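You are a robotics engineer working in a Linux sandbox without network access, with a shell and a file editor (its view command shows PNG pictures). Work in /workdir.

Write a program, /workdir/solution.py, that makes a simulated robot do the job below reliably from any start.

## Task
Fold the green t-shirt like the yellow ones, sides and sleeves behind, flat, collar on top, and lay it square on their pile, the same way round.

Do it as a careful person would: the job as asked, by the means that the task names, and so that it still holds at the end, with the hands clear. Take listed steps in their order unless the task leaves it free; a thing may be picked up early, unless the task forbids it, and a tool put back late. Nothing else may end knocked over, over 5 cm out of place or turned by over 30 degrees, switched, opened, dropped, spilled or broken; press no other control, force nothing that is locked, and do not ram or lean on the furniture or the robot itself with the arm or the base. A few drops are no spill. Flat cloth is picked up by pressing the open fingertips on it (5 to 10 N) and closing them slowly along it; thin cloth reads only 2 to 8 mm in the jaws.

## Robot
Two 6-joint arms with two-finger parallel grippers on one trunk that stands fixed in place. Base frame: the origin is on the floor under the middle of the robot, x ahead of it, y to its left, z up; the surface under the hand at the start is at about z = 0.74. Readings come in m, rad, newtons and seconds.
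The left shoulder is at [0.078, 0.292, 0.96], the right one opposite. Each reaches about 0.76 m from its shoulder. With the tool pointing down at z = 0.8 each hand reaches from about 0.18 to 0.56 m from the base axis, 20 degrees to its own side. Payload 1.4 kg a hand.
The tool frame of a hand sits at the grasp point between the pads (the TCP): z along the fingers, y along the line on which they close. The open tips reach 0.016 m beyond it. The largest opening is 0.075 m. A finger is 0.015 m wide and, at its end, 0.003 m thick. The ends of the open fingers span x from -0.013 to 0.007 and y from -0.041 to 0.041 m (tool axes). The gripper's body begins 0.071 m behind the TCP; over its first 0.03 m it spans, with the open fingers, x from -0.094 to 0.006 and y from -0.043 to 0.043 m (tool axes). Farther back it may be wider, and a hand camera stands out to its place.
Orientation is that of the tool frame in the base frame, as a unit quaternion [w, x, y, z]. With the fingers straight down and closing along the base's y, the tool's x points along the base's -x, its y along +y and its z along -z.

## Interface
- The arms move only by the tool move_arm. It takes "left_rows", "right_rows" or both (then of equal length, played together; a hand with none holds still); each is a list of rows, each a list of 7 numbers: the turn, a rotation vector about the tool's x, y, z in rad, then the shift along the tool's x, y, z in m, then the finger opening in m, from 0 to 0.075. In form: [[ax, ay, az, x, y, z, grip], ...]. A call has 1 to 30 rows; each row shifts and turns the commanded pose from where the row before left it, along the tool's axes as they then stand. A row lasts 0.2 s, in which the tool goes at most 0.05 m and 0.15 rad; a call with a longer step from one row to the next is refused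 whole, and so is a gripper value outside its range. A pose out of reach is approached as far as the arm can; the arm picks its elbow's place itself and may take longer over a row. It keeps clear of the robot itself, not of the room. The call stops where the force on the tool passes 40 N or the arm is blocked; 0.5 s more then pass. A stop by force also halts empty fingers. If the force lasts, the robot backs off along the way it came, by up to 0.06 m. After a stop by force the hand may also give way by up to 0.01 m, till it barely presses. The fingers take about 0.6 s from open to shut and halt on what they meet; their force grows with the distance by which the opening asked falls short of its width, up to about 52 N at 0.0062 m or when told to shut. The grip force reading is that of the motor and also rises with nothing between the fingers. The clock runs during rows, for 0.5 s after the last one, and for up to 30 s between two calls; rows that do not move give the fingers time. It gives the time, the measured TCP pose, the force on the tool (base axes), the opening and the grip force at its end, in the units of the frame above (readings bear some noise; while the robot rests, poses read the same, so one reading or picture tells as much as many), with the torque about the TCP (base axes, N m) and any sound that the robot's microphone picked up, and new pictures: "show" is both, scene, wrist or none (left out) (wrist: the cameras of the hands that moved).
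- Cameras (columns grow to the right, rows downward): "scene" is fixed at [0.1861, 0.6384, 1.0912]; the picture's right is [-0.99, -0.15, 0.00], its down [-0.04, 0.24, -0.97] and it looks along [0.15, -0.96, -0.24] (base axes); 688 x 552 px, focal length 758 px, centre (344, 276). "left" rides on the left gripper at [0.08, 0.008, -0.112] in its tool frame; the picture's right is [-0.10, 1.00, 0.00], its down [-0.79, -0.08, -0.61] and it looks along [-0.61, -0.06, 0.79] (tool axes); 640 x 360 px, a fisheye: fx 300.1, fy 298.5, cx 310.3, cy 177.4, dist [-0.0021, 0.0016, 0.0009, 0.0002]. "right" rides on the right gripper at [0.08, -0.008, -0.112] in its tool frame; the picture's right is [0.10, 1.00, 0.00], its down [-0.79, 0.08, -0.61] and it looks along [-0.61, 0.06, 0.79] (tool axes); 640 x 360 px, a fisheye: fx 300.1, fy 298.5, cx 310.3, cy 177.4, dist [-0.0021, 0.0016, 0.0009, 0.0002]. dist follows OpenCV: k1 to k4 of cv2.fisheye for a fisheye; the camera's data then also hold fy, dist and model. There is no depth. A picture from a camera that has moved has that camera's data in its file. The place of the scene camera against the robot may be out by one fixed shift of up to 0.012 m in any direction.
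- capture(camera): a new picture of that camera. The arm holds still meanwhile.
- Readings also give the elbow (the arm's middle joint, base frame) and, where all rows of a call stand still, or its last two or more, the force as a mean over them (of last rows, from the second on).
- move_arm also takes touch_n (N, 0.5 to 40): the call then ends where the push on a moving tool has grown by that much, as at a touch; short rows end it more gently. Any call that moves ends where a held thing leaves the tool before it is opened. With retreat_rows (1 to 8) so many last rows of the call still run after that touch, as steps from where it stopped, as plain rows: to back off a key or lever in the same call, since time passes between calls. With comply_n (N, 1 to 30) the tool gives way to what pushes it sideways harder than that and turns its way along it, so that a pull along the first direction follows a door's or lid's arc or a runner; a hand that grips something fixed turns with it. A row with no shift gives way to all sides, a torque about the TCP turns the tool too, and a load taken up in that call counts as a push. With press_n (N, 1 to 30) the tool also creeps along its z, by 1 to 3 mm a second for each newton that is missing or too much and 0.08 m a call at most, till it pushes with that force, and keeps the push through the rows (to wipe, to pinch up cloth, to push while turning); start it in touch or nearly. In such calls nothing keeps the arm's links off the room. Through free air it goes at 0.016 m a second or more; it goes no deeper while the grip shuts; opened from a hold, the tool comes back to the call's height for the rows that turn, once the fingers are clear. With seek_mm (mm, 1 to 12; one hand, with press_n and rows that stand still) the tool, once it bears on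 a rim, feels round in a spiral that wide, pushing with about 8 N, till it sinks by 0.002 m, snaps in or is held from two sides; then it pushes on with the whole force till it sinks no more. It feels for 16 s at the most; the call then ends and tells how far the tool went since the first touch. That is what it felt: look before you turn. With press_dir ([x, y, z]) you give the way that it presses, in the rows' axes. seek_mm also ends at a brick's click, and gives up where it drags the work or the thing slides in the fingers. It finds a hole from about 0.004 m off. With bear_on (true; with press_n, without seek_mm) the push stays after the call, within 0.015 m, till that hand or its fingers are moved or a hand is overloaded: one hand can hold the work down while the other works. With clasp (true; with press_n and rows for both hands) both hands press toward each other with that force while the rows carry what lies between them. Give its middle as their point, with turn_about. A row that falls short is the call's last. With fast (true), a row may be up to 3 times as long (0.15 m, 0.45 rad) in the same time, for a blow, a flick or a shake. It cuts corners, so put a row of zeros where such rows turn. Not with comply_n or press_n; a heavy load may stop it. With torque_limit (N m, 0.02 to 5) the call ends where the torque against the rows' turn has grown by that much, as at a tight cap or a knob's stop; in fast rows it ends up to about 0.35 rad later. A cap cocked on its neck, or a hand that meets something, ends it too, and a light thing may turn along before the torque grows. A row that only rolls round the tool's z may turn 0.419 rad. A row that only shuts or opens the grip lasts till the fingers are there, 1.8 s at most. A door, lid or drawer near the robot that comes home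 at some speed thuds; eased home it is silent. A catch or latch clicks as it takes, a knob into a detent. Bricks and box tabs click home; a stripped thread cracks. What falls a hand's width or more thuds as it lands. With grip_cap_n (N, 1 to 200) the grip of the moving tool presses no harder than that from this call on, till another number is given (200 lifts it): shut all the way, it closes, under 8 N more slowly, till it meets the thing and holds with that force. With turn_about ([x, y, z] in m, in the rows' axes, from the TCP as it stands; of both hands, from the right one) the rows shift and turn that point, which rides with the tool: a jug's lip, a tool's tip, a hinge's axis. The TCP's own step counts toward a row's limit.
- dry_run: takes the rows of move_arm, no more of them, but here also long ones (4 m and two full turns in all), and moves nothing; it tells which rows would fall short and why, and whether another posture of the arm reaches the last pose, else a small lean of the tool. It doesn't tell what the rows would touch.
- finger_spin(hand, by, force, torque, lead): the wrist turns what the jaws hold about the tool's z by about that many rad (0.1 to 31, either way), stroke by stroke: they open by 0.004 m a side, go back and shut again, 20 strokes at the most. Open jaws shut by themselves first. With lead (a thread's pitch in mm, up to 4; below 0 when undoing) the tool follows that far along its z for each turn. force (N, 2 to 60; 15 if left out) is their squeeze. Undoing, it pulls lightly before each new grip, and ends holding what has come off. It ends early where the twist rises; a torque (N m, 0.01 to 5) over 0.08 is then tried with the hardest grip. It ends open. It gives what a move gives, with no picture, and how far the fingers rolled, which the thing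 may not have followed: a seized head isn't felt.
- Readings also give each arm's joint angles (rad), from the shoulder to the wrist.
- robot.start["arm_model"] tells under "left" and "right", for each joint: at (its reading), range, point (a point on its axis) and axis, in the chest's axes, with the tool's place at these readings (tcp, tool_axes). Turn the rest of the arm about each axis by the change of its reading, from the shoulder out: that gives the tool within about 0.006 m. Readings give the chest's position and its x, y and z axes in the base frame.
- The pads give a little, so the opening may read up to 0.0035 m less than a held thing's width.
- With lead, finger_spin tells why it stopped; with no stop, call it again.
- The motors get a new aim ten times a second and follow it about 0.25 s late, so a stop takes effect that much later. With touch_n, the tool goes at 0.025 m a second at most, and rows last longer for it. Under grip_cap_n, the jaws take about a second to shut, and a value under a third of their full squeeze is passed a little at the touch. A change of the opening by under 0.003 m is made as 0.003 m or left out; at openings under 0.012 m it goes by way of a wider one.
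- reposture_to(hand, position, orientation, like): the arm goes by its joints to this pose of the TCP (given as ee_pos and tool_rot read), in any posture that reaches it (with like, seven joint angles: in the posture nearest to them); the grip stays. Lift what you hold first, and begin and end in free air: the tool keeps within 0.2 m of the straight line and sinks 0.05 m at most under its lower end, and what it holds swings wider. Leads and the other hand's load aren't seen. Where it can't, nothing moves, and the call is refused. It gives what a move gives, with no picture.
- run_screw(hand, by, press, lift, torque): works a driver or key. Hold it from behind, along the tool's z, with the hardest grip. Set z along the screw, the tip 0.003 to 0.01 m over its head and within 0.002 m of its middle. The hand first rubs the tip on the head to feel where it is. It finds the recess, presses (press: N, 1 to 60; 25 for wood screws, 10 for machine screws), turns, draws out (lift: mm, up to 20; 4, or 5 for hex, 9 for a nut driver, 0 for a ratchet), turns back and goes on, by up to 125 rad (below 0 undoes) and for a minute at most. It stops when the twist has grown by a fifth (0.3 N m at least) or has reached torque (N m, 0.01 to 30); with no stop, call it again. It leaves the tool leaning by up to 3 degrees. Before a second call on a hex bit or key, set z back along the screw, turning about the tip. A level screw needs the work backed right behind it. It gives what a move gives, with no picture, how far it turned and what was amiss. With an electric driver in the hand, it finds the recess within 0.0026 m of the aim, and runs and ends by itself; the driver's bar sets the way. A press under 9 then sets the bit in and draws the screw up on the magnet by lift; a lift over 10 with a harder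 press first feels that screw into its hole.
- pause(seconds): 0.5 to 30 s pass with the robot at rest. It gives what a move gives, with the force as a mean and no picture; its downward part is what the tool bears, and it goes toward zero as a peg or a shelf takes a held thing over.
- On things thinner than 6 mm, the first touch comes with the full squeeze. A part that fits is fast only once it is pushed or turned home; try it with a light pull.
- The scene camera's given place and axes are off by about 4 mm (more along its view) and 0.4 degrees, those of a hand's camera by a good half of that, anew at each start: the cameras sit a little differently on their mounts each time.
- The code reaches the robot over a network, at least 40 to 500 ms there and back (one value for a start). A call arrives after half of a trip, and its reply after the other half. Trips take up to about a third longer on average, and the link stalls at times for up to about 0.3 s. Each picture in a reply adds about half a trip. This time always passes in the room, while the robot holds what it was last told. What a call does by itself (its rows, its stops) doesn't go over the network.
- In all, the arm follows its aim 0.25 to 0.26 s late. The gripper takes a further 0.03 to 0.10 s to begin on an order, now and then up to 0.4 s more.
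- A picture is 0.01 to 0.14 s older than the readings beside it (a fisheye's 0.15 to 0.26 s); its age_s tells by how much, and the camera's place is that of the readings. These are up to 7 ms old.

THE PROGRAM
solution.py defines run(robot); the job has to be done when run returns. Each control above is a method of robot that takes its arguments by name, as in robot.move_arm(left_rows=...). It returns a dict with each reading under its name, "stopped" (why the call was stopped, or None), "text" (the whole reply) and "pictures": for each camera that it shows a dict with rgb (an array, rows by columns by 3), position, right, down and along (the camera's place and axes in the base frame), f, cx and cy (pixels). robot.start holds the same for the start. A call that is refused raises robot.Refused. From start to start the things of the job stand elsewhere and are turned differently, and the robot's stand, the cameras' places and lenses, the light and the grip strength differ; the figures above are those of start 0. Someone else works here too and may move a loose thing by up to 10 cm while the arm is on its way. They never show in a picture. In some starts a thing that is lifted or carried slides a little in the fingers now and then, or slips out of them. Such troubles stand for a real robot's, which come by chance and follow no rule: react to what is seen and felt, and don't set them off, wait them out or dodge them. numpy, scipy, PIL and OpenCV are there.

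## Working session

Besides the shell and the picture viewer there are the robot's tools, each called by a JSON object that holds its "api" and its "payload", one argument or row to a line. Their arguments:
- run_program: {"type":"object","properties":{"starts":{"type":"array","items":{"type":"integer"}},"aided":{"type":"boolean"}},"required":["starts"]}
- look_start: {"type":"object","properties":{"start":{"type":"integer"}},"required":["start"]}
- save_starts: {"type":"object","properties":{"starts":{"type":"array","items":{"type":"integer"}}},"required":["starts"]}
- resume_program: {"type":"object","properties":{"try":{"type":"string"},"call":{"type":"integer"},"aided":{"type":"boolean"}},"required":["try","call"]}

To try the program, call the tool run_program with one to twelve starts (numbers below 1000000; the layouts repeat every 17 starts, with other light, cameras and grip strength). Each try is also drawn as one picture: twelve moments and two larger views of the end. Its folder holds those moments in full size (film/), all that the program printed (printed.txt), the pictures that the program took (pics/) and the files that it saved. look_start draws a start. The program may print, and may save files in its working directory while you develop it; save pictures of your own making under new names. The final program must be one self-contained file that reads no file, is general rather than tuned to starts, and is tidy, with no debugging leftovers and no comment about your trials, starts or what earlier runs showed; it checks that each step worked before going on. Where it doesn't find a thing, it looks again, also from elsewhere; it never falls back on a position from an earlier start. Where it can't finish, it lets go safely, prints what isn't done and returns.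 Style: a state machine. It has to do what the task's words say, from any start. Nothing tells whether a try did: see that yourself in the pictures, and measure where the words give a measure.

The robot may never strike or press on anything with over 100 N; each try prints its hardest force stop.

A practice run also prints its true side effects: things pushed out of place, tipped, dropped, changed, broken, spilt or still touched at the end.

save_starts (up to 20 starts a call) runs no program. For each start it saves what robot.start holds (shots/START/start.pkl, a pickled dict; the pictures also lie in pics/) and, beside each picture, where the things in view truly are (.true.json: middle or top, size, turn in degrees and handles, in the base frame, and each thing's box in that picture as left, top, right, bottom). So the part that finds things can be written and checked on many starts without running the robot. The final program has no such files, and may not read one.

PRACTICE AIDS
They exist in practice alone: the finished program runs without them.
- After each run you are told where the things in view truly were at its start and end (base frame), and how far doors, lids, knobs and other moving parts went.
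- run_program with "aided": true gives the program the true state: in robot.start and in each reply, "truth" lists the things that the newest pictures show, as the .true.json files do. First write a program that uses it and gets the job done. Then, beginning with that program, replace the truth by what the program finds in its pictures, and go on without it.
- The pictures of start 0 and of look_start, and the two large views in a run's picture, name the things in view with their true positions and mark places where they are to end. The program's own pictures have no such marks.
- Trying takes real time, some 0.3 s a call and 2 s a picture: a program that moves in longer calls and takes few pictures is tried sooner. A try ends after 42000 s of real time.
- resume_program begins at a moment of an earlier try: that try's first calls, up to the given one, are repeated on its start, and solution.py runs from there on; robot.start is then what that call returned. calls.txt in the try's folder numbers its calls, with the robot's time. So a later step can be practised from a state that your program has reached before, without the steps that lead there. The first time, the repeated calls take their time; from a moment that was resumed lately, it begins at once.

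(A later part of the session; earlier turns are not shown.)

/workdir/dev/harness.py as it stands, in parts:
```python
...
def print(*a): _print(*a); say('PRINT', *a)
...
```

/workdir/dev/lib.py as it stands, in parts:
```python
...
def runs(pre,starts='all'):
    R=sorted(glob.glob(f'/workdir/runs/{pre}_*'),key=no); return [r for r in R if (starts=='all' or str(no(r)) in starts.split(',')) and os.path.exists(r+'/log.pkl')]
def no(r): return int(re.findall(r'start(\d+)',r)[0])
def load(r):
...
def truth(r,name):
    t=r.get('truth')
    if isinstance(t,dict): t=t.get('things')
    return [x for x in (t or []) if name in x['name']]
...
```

```bash
cd /workdir; cd dev; export OMP_NUM_THREADS=1; python res.py 018; python c14.py 018 all 6 check_pack1 check_pile1 'check_pile.'; ls ../runs/018_start6129 ../runs/018_start6129/film
```

```text
6129 layout 9 v 0
   hand [-29,-51] 69 pile est [1,3]
   check_pile1 [[-42,-65],[120,-49],[79,122],[-65,72]] neck [119,26] hem [112,37] a12/9 top 48 est [30,23] 13 Y [0,0]+0 [5,9]-3
   hand [-80,-36] 65 pile est [-1,3]
   check_pile2 [[-102,-68],[55,-88],[69,85],[-96,72]] neck [71,-12] hem [72,7] a-1/-3 top 47 est [-12,3] 2 Y [0,0]-1 [5,9]-3
6151 layout 14 v 1
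   hand [-27,-47] 68 pile est [5,3]
   check_pile1 [[-53,-54],[113,-95],[142,45],[-11,91]] neck [123,-22] hem [118,-21] a-15/-16 top 33 est [46,2] -11 Y [0,0]+0 [1,3]-2
   hand [-55,34] 68 pile est [4,5]
   check_pile2 [[-86,-63],[84,-80],[99,68],[-64,81]] neck [86,3] hem [88,-2] a-5/-9 top 36 est [9,5] -3 Y [0,0]+0 [1,3]-2
6170 layout 16 v 2
   hand [-34,-61] 68 pile est [0,0]
   check_pile1 [[-51,-75],[108,-98],[124,81],[-38,85]] neck [122,-42] hem [115,-2] a-5/-5 top 33 est [40,-8] -5 Y [0,0]+0 [5,4]-3
   hand [-60,29] 66 pile est [-4,2]
   check_pile2 [[-84,-71],[73,-81],[77,106],[-91,85]] neck [87,-15] hem [80,21] a2/3 top 35 est [1,6] -2 Y [0,0]+0 [5,4]-3
6175 layout 4 v 3
   hand [-36,-67] 67 pile est [2,1]
   check_pile1 [[-46,-81],[120,-87],[110,97],[-60,86]] neck [120,2] hem [113,23] a1/5 top 32 est [34,3] 2 Y [0,0]+0 [6,9]-3
   hand [-69,5] 63 pile est [0,1]
   check_pile2 [[-81,-75],[104,-65],[92,102],[-83,87]] neck [91,-4] hem [94,18] a4/1 top 41 est [11,1] 0 Y [0,0]+0 [6,9]-3
6200 layout 12 v 4
   hand [-42,-63] 67 pile est [0,3]
   check_pile1 [[-53,-78],[119,-67],[108,98],[-74,80]] neck [110,9] hem [89,29] a5/7 top 32 est [23,6] 6 Y [0,0]+0 [6,8]-2
   hand [-76,4] 65 pile est [-3,3]
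   check_pile2 [[-94,-72],[76,-87],[74,91],[-90,87]] neck [80,-11] hem [67,14] a-2/-1 top 32 est [-5,2] -4 Y [0,0]+0 [6,8]-2
6220 layout 15 v 5
   hand [-41,-58] 66 pile est [2,3]
   check_pile1 [[-53,-70],[125,-67],[112,101],[-57,83]] neck [121,1] hem [107,14] a3/2 top 49 est [27,6] 4 Y [0,0]+0 [1,2]-3
   hand [-70,-7] 64 pile est [-2,1]
   check_pile2 [[-101,-67],[70,-94],[80,88],[-89,82]] neck [87,-17] hem [72,1] a-3/-5 top 48 est [-1,0] -3 Y [0,0]+0 [1,2]-3
6224 layout 2 v 6
   hand [-45,-57] 67 pile est [-2,1]
   check_pile1 [[-60,-68],[114,-74],[114,85],[-70,76]] neck [113,-3] hem [93,25] a1/4 top 33 est [21,3] 1 Y [0,0]+0 [6,8]-3
   hand [-69,16] 65 pile est [-9,5]
   check_pile2 [[-92,-62],[86,-74],[84,89],[-92,79]] neck [89,1] hem [67,27] a-0/0 top 35 est [-5,10] -1 Y [0,0]+0 [6,8]-3
6240 layout 1 v 7
   hand [-37,-58] 67 pile est [-1,-2]
   check_pile1 [[-56,-74],[100,-95],[104,95],[-64,74]] neck [114,-13] hem [102,29] a-0/3 top 39 est [25,-8] 1 Y [0,0]+0 [6,8]-2
   hand [-68,31] 64 pile est [-5,1]
   check_pile2 [[-92,-60],[65,-100],[82,101],[-91,80]] neck [85,-9] hem [75,33] a-3/-0 top 39 est [-3,-4] -1 Y [0,0]+0 [6,8]-2
6259 layout 3 v 8
   hand [-35,-61] 69 pile est [1,1]
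   check_pile1 [[-50,-65],[106,-81],[123,91],[-52,98]] neck [116,14] hem [115,21] a-4/1 top 33 est [32,10] -1 Y [0,0]+0 [6,9]-3
   hand [-68,1] 66 pile est [-1,3]
   check_pile2 [[-98,-73],[60,-89],[87,94],[-100,82]] neck [72,8] hem [75,17] a-1/1 top 34 est [-9,4] -2 Y [0,0]+0 [6,9]-3
6279 layout 6 v 9
   hand [-35,-56] 68 pile est [-1,-1]
   check_pile1 [[-50,-75],[100,-84],[109,96],[-59,83]] neck [118,-4] hem [107,28] a1/3 top 34 est [29,-1] -1 Y [0,0]+0 [3,5]-3
   hand [-74,23] 65 pile est [-6,3]
   check_pile2 [[-83,-67],[69,-73],[74,111],[-99,84]] neck [83,12] hem [74,39] a4/6 top 33 est [-2,9] 3 Y [0,0]+0 [3,5]-3
6300 layout 10 v 10
   hand [-31,-53] 69 pile est [1,1]
   check_pile1 [[-61,-67],[104,-88],[113,78],[-56,68]] neck [115,-2] hem [96,7] a-2/-2 top 45 est [27,3] -1 Y [-2,-2]-1 [2,2]-3
   hand [-63,14] 66 pile est [1,1]
   check_pile2 [[-87,-76],[79,-88],[81,78],[-93,69]] neck [87,-1] hem [66,5] a-1/2 top 40 est [-1,0] -1 Y [-2,-2]-1 [2,2]-3
6318 layout 11 v 11
   hand [-29,-58] 69 pile est [4,0]
   check_pile1 [[-44,-72],[111,-76],[104,97],[-52,64]] neck [113,15] hem [111,30] a5/4 top 45 est [30,14] 3 Y [0,0]+0 [-1,4]-3
   hand [-64,-13] 66 pile est [1,2]
   check_pile2 [[-88,-80],[68,-97],[85,85],[-84,68]] neck [77,-5] hem [80,13] a0/-1 top 40 est [1,3] -1 Y [0,0]+0 [-1,4]-3
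../runs/018_start6129:
calls.txt
film
film.png
log.pkl
pics
printed.txt
say.txt
solution.py

../runs/018_start6129/film:
00_0s.png
01_17s.png
02_33s.png
03_53s.png
04_69s.png
05_80s.png
06_98s.png
07_111s.png
08_134s.png
09_156s.png
10_175s.png
11_189s.png
```

View /workdir/dev/v.png

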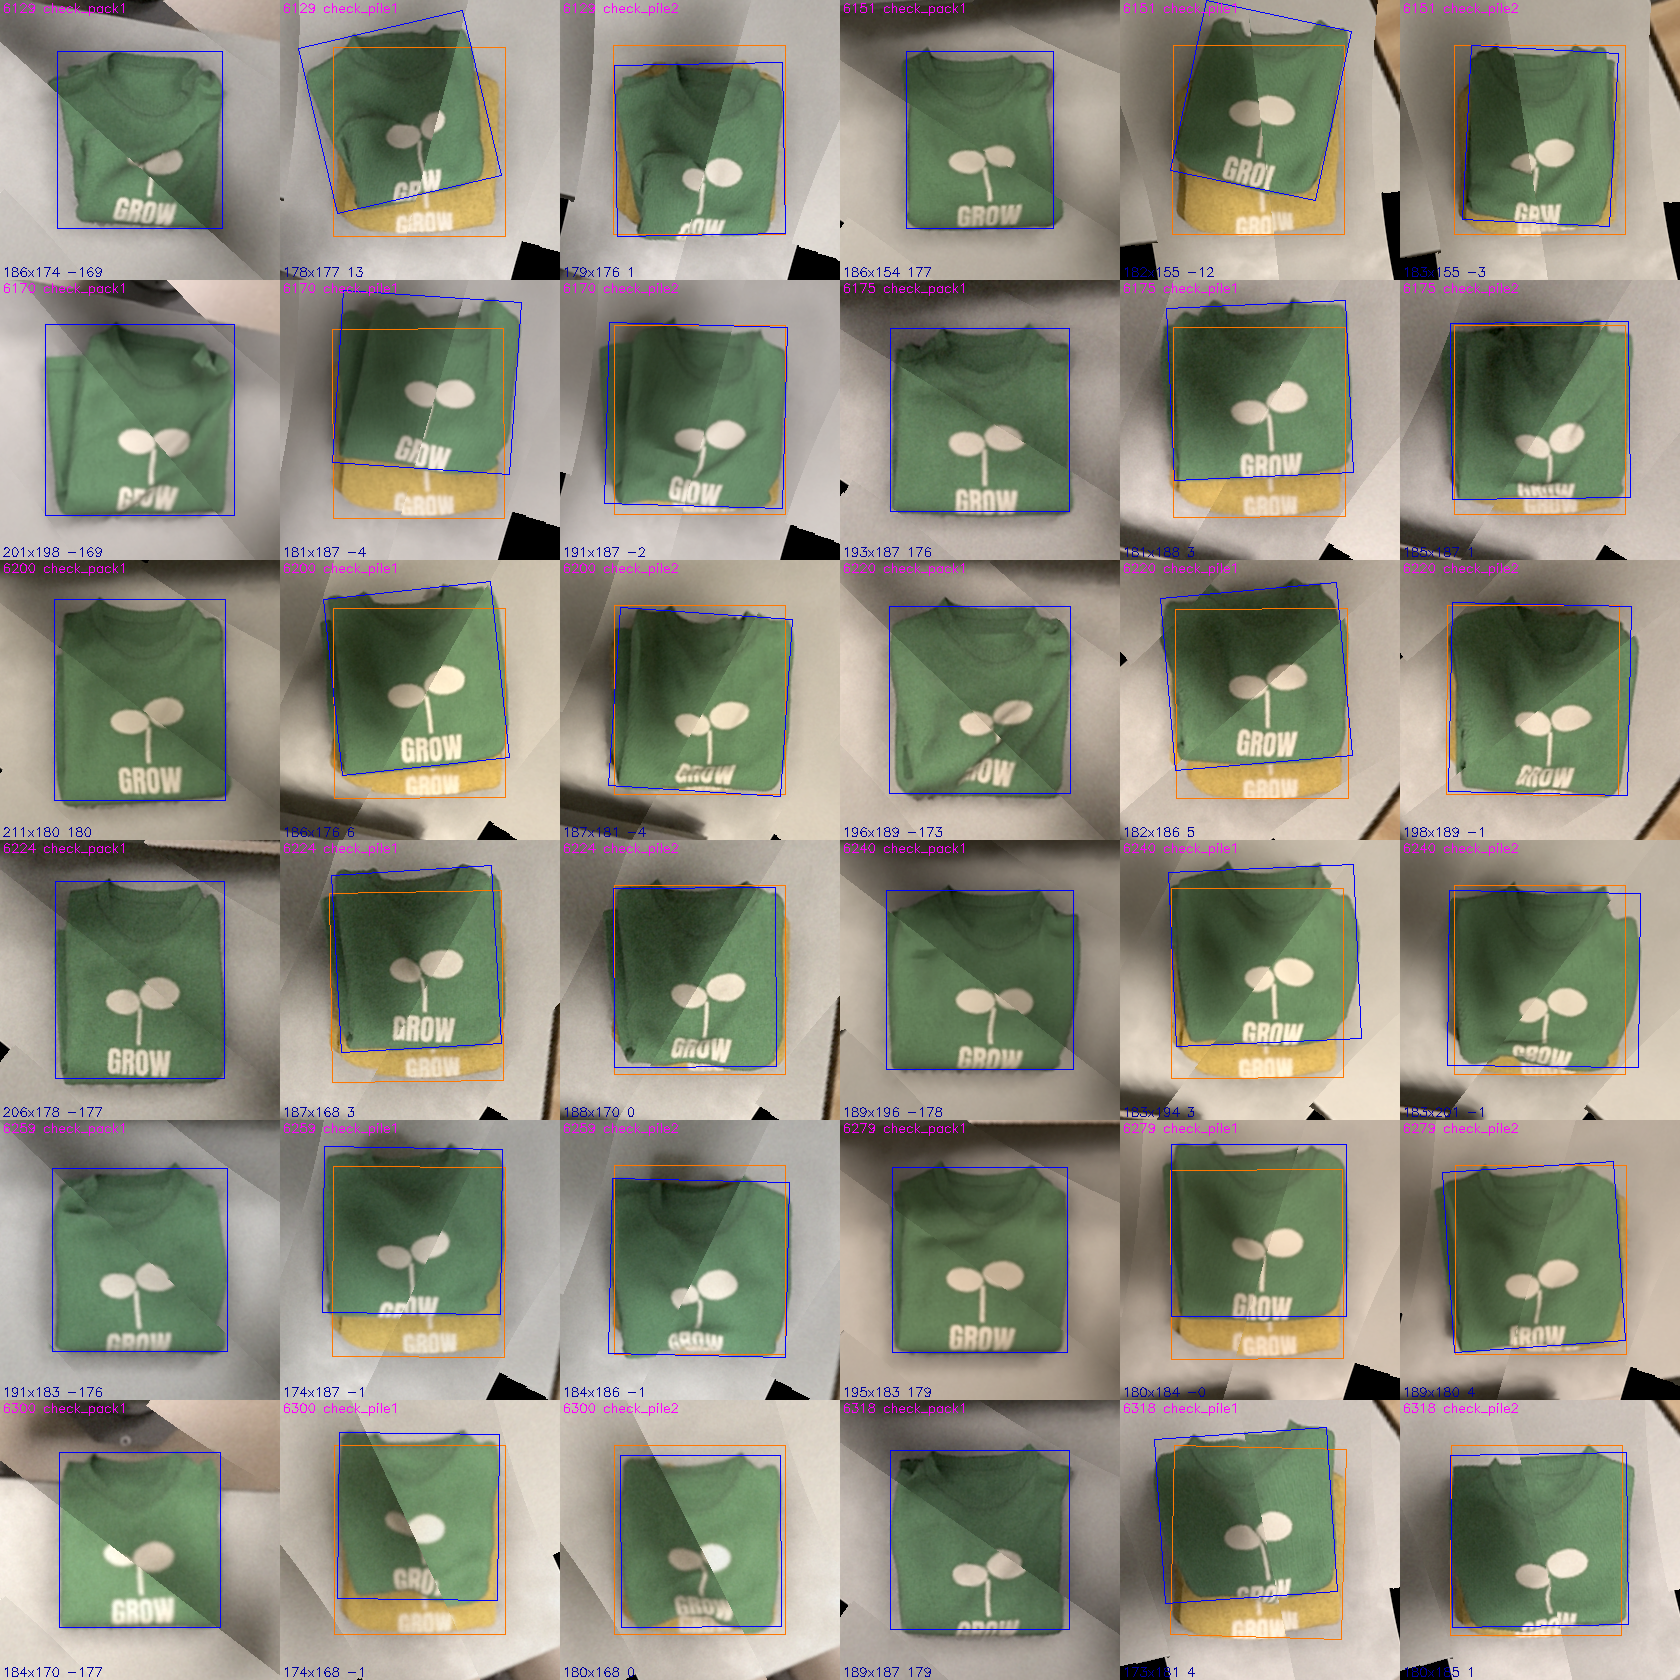

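View /workdir/runs/018_start6224/film.png

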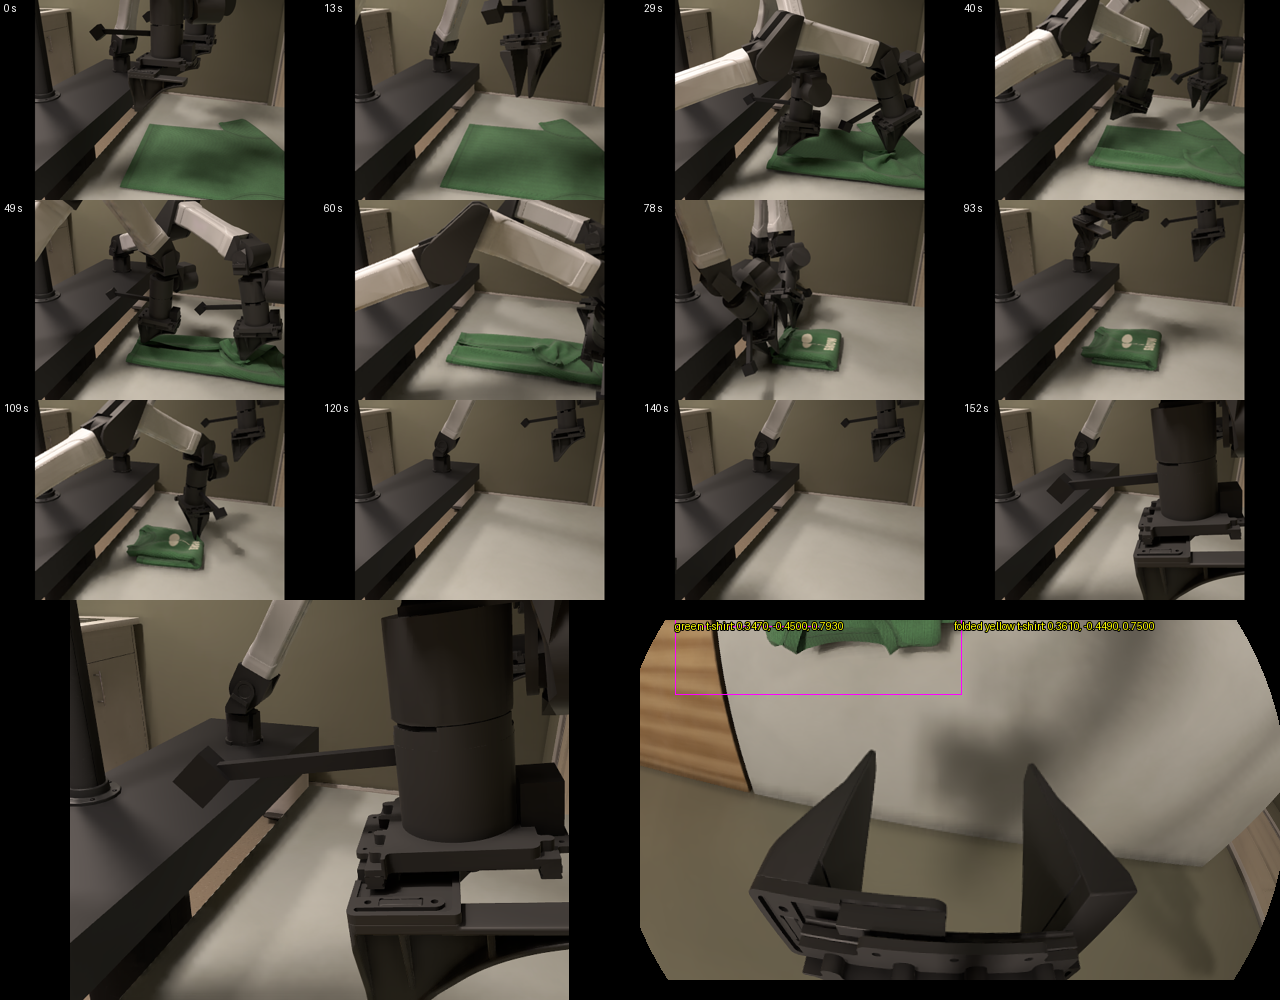

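```bash
cd /workdir/dev; export OMP_NUM_THREADS=1; cat tags.py; python - <<'E'
from lib import *
for r in runs('018'):
    L,b=load(r); d=[d for d in L if re.fullmatch('check_pile..views',d['tag'])][-1]; g=truth(d,'green')[0]
    if no(r)==6129: print(g); print(truth(d,'yellow')[0]); print(truth(L[0],'green')[0])
    print(no(r),{k:v for k,v in g.items() if k not in('name','corners','own_corners','neck','box')})
E
cat c16.py c24.py
```

```text
import sys,glob,os,pickle,re
from PIL import Image,ImageDraw
# usage: tags.py cols height runprefix starts(comma|all) "tag/cam[/crop]" ...
cols=int(sys.argv[1]); H=int(sys.argv[2]); ims=[]
runs=sorted(glob.glob(f'/workdir/runs/{sys.argv[3]}_*'),key=lambda r:int(re.findall(r'start(\d+)',r)[0]))
if sys.argv[4]!='all': runs=[r for r in runs if re.findall(r'start(\d+)',r)[0] in sys.argv[4].split(',')]
for r in runs:
    L=pickle.load(open(r+'/log.pkl','rb'))
    for a in sys.argv[5:]:
        tag,cam,*crop=a.split('/'); idx=-1
        if '#' in tag: tag,idx=tag.split('#'); idx=int(idx)
        c=[d for d in L if re.fullmatch(tag,d['tag']) and d['pictures'] and cam in d['pictures']]
        im=Image.fromarray(c[idx]['pictures'][cam]['rgb']) if c and idx<len(c) else Image.new('RGB',(640,360))
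        if im.size==(688,552): im=im.crop((0,165,688,552)).resize((640,360))
        if crop: im=im.crop(tuple(map(int,crop[0].split(','))))
        im=im.resize((im.size[0]*H//im.size[1],H),Image.LANCZOS).point(lambda v:int(255*(v/255)**0.75))
        d=ImageDraw.Draw(im); t=re.findall(r'start(\d+)',r)[0]+' '+tag; d.rectangle((0,0,6*len(t)+4,11),fill='black'); d.text((2,0),t,fill='white'); ims.append(im)
rows=[ims[i:i+cols] for i in range(0,len(ims),cols)]
M=Image.new('RGB',(max(sum(i.size[0] for i in r) for r in rows),H*len(rows)))
for j,r in enumerate(rows):
    x=0
    for im in r: M.paste(im,(x,H*j)); x+=im.size[0]
M.save('/workdir/dev/'+os.environ.get('O','v')+'.png'); print(M.size)
{'name': 'green t-shirt', 'centre': [0.369, -0.286, 0.795], 'corners': [[0.275, -0.25, 0.792], [0.319, -0.383, 0.802], [0.473, -0.345, 0.788], [0.424, -0.179, 0.794]], 'top_z': 0.828, 'own_corners': [[0.454, -0.244, 0.791], [0.456, -0.257, 0.795], [0.394, -0.3, 0.79], [0.402, -0.297, 0.806]], 'lies_open': 0.25, 'neck': [0.461, -0.269, 0.799]}
{'name': 'folded yellow t-shirt', 'centre': [0.39, -0.283, 0.77], 'size': [0.18, 0.199, 0.02], 'yaw': -70.0, 'tilt': 0, 'foot_top_z': [0.76, 0.781]}
{'name': 'green t-shirt', 'centre': [0.528, 0.131, 0.742], 'corners': [[0.297, 0.239, 0.742], [0.356, -0.057, 0.742], [0.672, -0.075, 0.743], [0.582, 0.377, 0.743]], 'top_z': 0.748, 'own_corners': [[0.356, -0.057, 0.742], [0.297, 0.239, 0.742], [0.582, 0.377, 0.743], [0.672, -0.075, 0.743]], 'lies_open': 1.0, 'neck': [0.704, 0.167, 0.742]}
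6129 {'centre': [0.369, -0.286, 0.795], 'top_z': 0.828, 'lies_open': 0.25}
6151 {'centre': [0.486, -0.455, 0.794], 'top_z': 0.817, 'lies_open': 0.24}
6170 {'centre': [0.47, -0.479, 0.792], 'top_z': 0.816, 'lies_open': 0.28}
6175 {'centre': [0.33, -0.394, 0.792], 'top_z': 0.822, 'lies_open': 0.29}
6200 {'centre': [0.297, -0.402, 0.793], 'top_z': 0.813, 'lies_open': 0.28}
6220 {'centre': [0.381, -0.432, 0.793], 'top_z': 0.829, 'lies_open': 0.29}
6224 {'centre': [0.347, -0.45, 0.793], 'top_z': 0.816, 'lies_open': 0.27}
6240 {'centre': [0.312, -0.47, 0.793], 'top_z': 0.82, 'lies_open': 0.29}
6259 {'centre': [0.477, -0.435, 0.793], 'top_z': 0.815, 'lies_open': 0.28}
6279 {'centre': [0.304, -0.429, 0.792], 'top_z': 0.814, 'lies_open': 0.27}
6300 {'centre': [0.408, -0.287, 0.794], 'top_z': 0.821, 'lies_open': 0.26}
6318 {'centre': [0.353, -0.453, 0.796], 'top_z': 0.821, 'lies_open': 0.27}
from lib import *
# usage: c16.py RUN : half fold, truth in the frame of the strip as the program saw it
mm=lambda a:str((np.asarray(a)*1000).round().astype(int).tolist()).replace(' ','').ljust(13)
for r in runs(*sys.argv[1:3]):
    L,b=load(r)
    for h in HANDS: b.arms[h].error=L[-1]['error'][h]
    D=[d for d in L if re.fullmatch('fold_half..(pinch.views|pinch.still|carry)',d['tag'])]+[d for d in L if d['tag']=='check_pack1.views'][-1:]
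    if not D: continue
    S=Spot(*D[0]['job']['shirt']); print(no(r),'v',no(r)//17%12,'strip',mm(S.origin),round(S.heading),'neck frame',mm(S.local(Spot(*D[0]['job']['neck']).world([.385,0]))),round(D[0]['job']['neck'][2]-S.heading))
    loc=lambda p:mm(np.r_[S.local(p),p[2]-TABLE])
    for d in D:
        g=truth(d,'green')[0]; b.reply=d; c=np.array(g['own_corners']); k=S.local(np.array(g['corners'])); m=k.mean(0); k=k[np.argsort(np.arctan2(*(k-m).T[::-1]))]
        print('  ',d['tag'][-11:].ljust(11),'hem',loc(c[:2].mean(0)),'neck',loc(g['neck']),'L',loc(b.pose('left')),'R',loc(b.pose('right')),'cuffs',loc(c[2]),loc(c[3]),*([mm(k),mm(g['top_z']-TABLE)] if 'views' in d['tag'] else []))
from lib import *
# usage: c24.py RUN: half widths of the strip (from the true neck) and full widths
for r in runs(*sys.argv[1:3]):
    L,b=load(r); i=[i for i,d in enumerate(L) if d['tag']=='check_strip1.views'][0]; d=L[i]; S=Spot(*L[i+1]['job']['shirt']); N=Spot(*L[i+1]['job']['neck']); g=truth(d,'green')
    nk=S.local(g[0]['neck'] if g else N.world([.382,0])); out={}
    for h in HANDS:
        P=S.local(rim_points([view(b,d,h)],TABLE+.007))-[0,nk[1]]; P=P[P[:,1]*SIDE[h]>.045]
        out[h]=np.array([np.median(abs(P[abs(P[:,0]-u)<.01,1])) if (abs(P[:,0]-u)<.01).any() else 0 for u in (.04,.12,.2,.26,.32,.355)])*1000
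    print(no(r),'v',no(r)//17%12,'R',out['right'].round().astype(int),'L',out['left'].round().astype(int),'W',(out['left']+out['right']).round().astype(int),'neck est err %.0f'%(1000*(S.local(N.world([.382,0]))[1]-nk[1])))
```

```bash
cd /workdir/dev; export OMP_NUM_THREADS=1; python c24.py 018; python c15.py 018; python tags.py 4 330 018 all 'check_pile..views#-1/right/150,20,490,270' 'check_pile..views#-2/right/150,20,490,270'
```

```text
6129 v 0 R [79 73 65 63 74 78] L [61 73 80 81 78 81] W [140 147 145 143 152 159] neck est err 10
6151 v 1 R [68 70 71 67 66 64] L [77 79 81 81 79 74] W [145 149 152 148 145 138] neck est err 5
6170 v 2 R [78 79 78 75 73 71] L [80 86 84 83 81 77] W [158 164 162 157 153 147] neck est err 1
6175 v 3 R [82 88 87 86 90 89] L [84 88 92 89 87 86] W [166 176 179 176 177 175] neck est err -1
6200 v 4 R [84 86 85 84 85 83] L [66 72 77 80 80 78] W [150 158 162 163 165 161] neck est err -2
6220 v 5 R [72 78 81 81 81 88] L [79 83 83 79 77 74] W [151 161 165 160 158 161] neck est err -5
6224 v 6 R [89 88 87 86 89 90] L [68 72 79 80 79 76] W [158 160 166 166 168 166] neck est err 1
6240 v 7 R [84 88 87 87 88 88] L [71 70 68 74 84 85] W [155 159 155 160 173 173] neck est err -4
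6259 v 8 R [81 83 79 74 70 68] L [69 74 81 81 80 77] W [150 157 160 154 150 145] neck est err -6
6279 v 9 R [81 84 83 80 84 85] L [69 80 85 88 89 89] W [150 164 168 169 174 174] neck est err -1
6300 v 10 R [57 65 66 62 63 61] L [ 89  95  97 101 102 101] W [145 160 163 163 165 162] neck est err 11
6318 v 11 R [74 76 81 83 83 81] L [68 76 81 79 85 84] W [142 152 161 162 168 165] neck est err -1
fold 1
6129 CUFF hand [277,216,1]    c [298,230,3]    w1.5 > hand [271,-21,15]   [-42,1,27]     c [294,-16,16]   > [300,-19,14]   | HEM [12,130,5]     > [13,18,14]     c [1,31,22]      [5,33,28]      neck [375,12,2]    
6151 CUFF hand [287,213,-1]   c [302,222,1]    w1.8 > hand [281,-23,21]   [-5,-3,15]     c [284,-2,24]    > [273,-53,22]   | HEM [6,135,4]      > [11,24,13]     c [1,25,10]      [3,28,10]      neck [375,7,2]     
6170 CUFF hand [295,206,0]    c [313,213,1]    w2.0 > hand [296,-30,25]   [-20,-5,17]    c [310,-17,16]   > [283,-58,15]   | HEM [20,140,4]     > [18,45,9]      c [0,42,4]       [2,27,17]      neck [378,1,2]     
6175 CUFF hand [292,221,1]    c [304,219,0]    w1.8 > hand [291,-21,18]   [-24,5,26]     c [300,-16,14]   > [292,-31,14]   | HEM [23,145,1]     > [25,40,12]     c [2,33,6]       [0,36,8]       neck [374,12,2]    
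6200 CUFF hand [283,218,0]    c [300,225,1]    w1.6 > hand [285,-18,18]   [-20,-9,19]    c [296,-2,14]    > [291,-45,16]   | HEM [20,140,4]     > [22,34,14]     c [7,32,12]      [12,22,10]     neck [379,10,2]    
6224 CUFF hand [295,223,2]    c [301,222,1]    w1.6 > hand [296,-22,21]   [-33,5,22]     c [304,-20,14]   > [310,-53,12]   | HEM [16,150,4]     > [20,42,12]     c [2,43,7]       [3,18,13]      neck [377,9,2]     
6240 CUFF hand [293,211,2]    c [307,221,12]   w2.9 > hand [291,-25,19]   [-35,2,22]     c [301,-31,29]   > [290,-46,18]   | HEM [21,148,6]     > [23,39,16]     c [9,39,4]       [6,39,7]       neck [378,4,2]     
6259 CUFF hand [286,221,2]    c [299,227,1]    w1.8 > hand [284,-15,19]   [-28,8,27]     c [295,-8,12]    > [280,-57,17]   | HEM [29,145,6]     > [28,35,12]     c [14,40,18]     [12,43,21]     neck [381,17,2]    
6279 CUFF hand [295,208,0]    c [311,218,10]   w3.1 > hand [298,-32,18]   [-29,8,20]     c [310,-40,29]   > [303,-54,12]   | HEM [18,138,5]     > [26,43,12]     c [10,40,7]      [10,30,9]      neck [377,2,2]     
6300 CUFF hand [280,218,0]    c [298,229,6]    w1.6 > hand [272,-20,17]   [-26,4,23]     c [289,-14,19]   > [289,-29,20]   | HEM [18,135,6]     > [18,25,14]     c [-3,31,18]     [2,21,21]      neck [375,15,2]    
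6318 CUFF hand [286,220,2]    c [297,225,1]    w2.0 > hand [284,-19,19]   [-32,8,24]     c [292,-12,13]   > [293,-27,11]   | HEM [24,143,5]     > [21,38,15]     c [9,42,14]      [3,20,12]      neck [375,13,2]    
fold 2
6129 CUFF hand [292,221,0]    c [305,230,1]    w1.9 > hand [284,-17,19]   [-21,6,10]     c [293,-10,19]   > [287,-14,22]   | HEM [12,139,11]    > [14,28,14]     c [11,34,18]     [6,29,25]      neck [370,7,2]     
6151 CUFF hand [283,222,0]    c [305,230,2]    w1.5 > hand [280,-17,17]   [-34,4,15]     c [298,-19,17]   > [298,-22,13]   | HEM [12,139,4]     > [19,31,14]     c [8,47,11]      [1,10,18]      neck [373,13,2]    
6170 CUFF hand [289,222,1]    c [304,227,1]    w2.0 > hand [281,-13,17]   [-28,8,22]     c [284,-12,13]   > [286,-20,16]   | HEM [17,148,5]     > [20,42,12]     c [6,43,15]      [2,43,15]      neck [377,17,2]    
6175 CUFF hand [288,221,0]    c [303,225,1]    w1.8 > hand [283,-20,18]   [-34,9,17]     c [293,-14,14]   > [289,-32,21]   | HEM [29,139,5]     > [29,29,11]     c [10,45,15]     [6,34,20]      neck [377,6,2]     
6200 CUFF hand [285,217,1]    c [302,223,6]    w1.8 > hand [284,-19,19]   [-30,2,21]     c [298,-13,15]   > [294,-24,22]   | HEM [15,138,6]     > [20,31,13]     c [4,32,11]      [5,22,17]      neck [376,10,2]    
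6220 CUFF hand [17,-144,7]    c [297,222,2]    w2.0 > hand [20,-36,13]    [7,-11,-5]     c [299,221,2]    > [299,221,2]    | HEM [292,-223,0]   > [288,18,20]    c [-8,141,2]     [-8,141,2]     neck [375,-11,2]   
6224 CUFF hand [295,225,0]    c [304,226,3]    w2.2 > hand [285,-14,18]   [-9,0,15]      c [288,-18,14]   > [271,-37,25]   | HEM [17,141,8]     > [20,33,14]     c [5,40,10]      [4,37,15]      neck [376,6,2]     
6240 CUFF hand [288,223,1]    c [304,229,1]    w1.5 > hand [279,-13,19]   [-29,12,20]    c [293,0,15]     > [295,-13,22]   | HEM [25,137,7]     > [24,27,12]     c [25,44,28]     [3,25,19]      neck [374,12,2]    
6259 CUFF hand [290,224,0]    c [305,231,1]    w1.8 > hand [283,-13,18]   [-29,0,20]     c [292,0,13]     > [299,-12,15]   | HEM [18,139,6]     > [22,29,15]     c [6,27,16]      [8,20,18]      neck [380,19,2]    
6279 CUFF hand [293,222,-1]   c [304,228,1]    w1.8 > hand [281,-15,19]   [-32,5,16]     c [286,-8,14]    > [289,-11,20]   | HEM [23,140,7]     > [23,28,14]     c [7,33,16]      [8,25,16]      neck [376,7,2]     
6300 CUFF hand [292,222,0]    c [310,224,1]    w2.1 > hand [301,-15,20]   [-27,-1,16]    c [309,-11,13]   > [305,-19,15]   | HEM [9,140,6]      > [19,31,10]     c [10,30,6]      [11,17,15]     neck [376,8,2]     
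6318 CUFF hand [288,222,0]    c [303,223,4]    w1.5 > hand [285,-18,19]   [-32,11,19]    c [290,-28,21]   > [292,-34,16]   | HEM [26,134,2]     > [30,40,12]     c [14,49,19]     [8,16,19]      neck [379,6,2]     
(1792, 1980)
```

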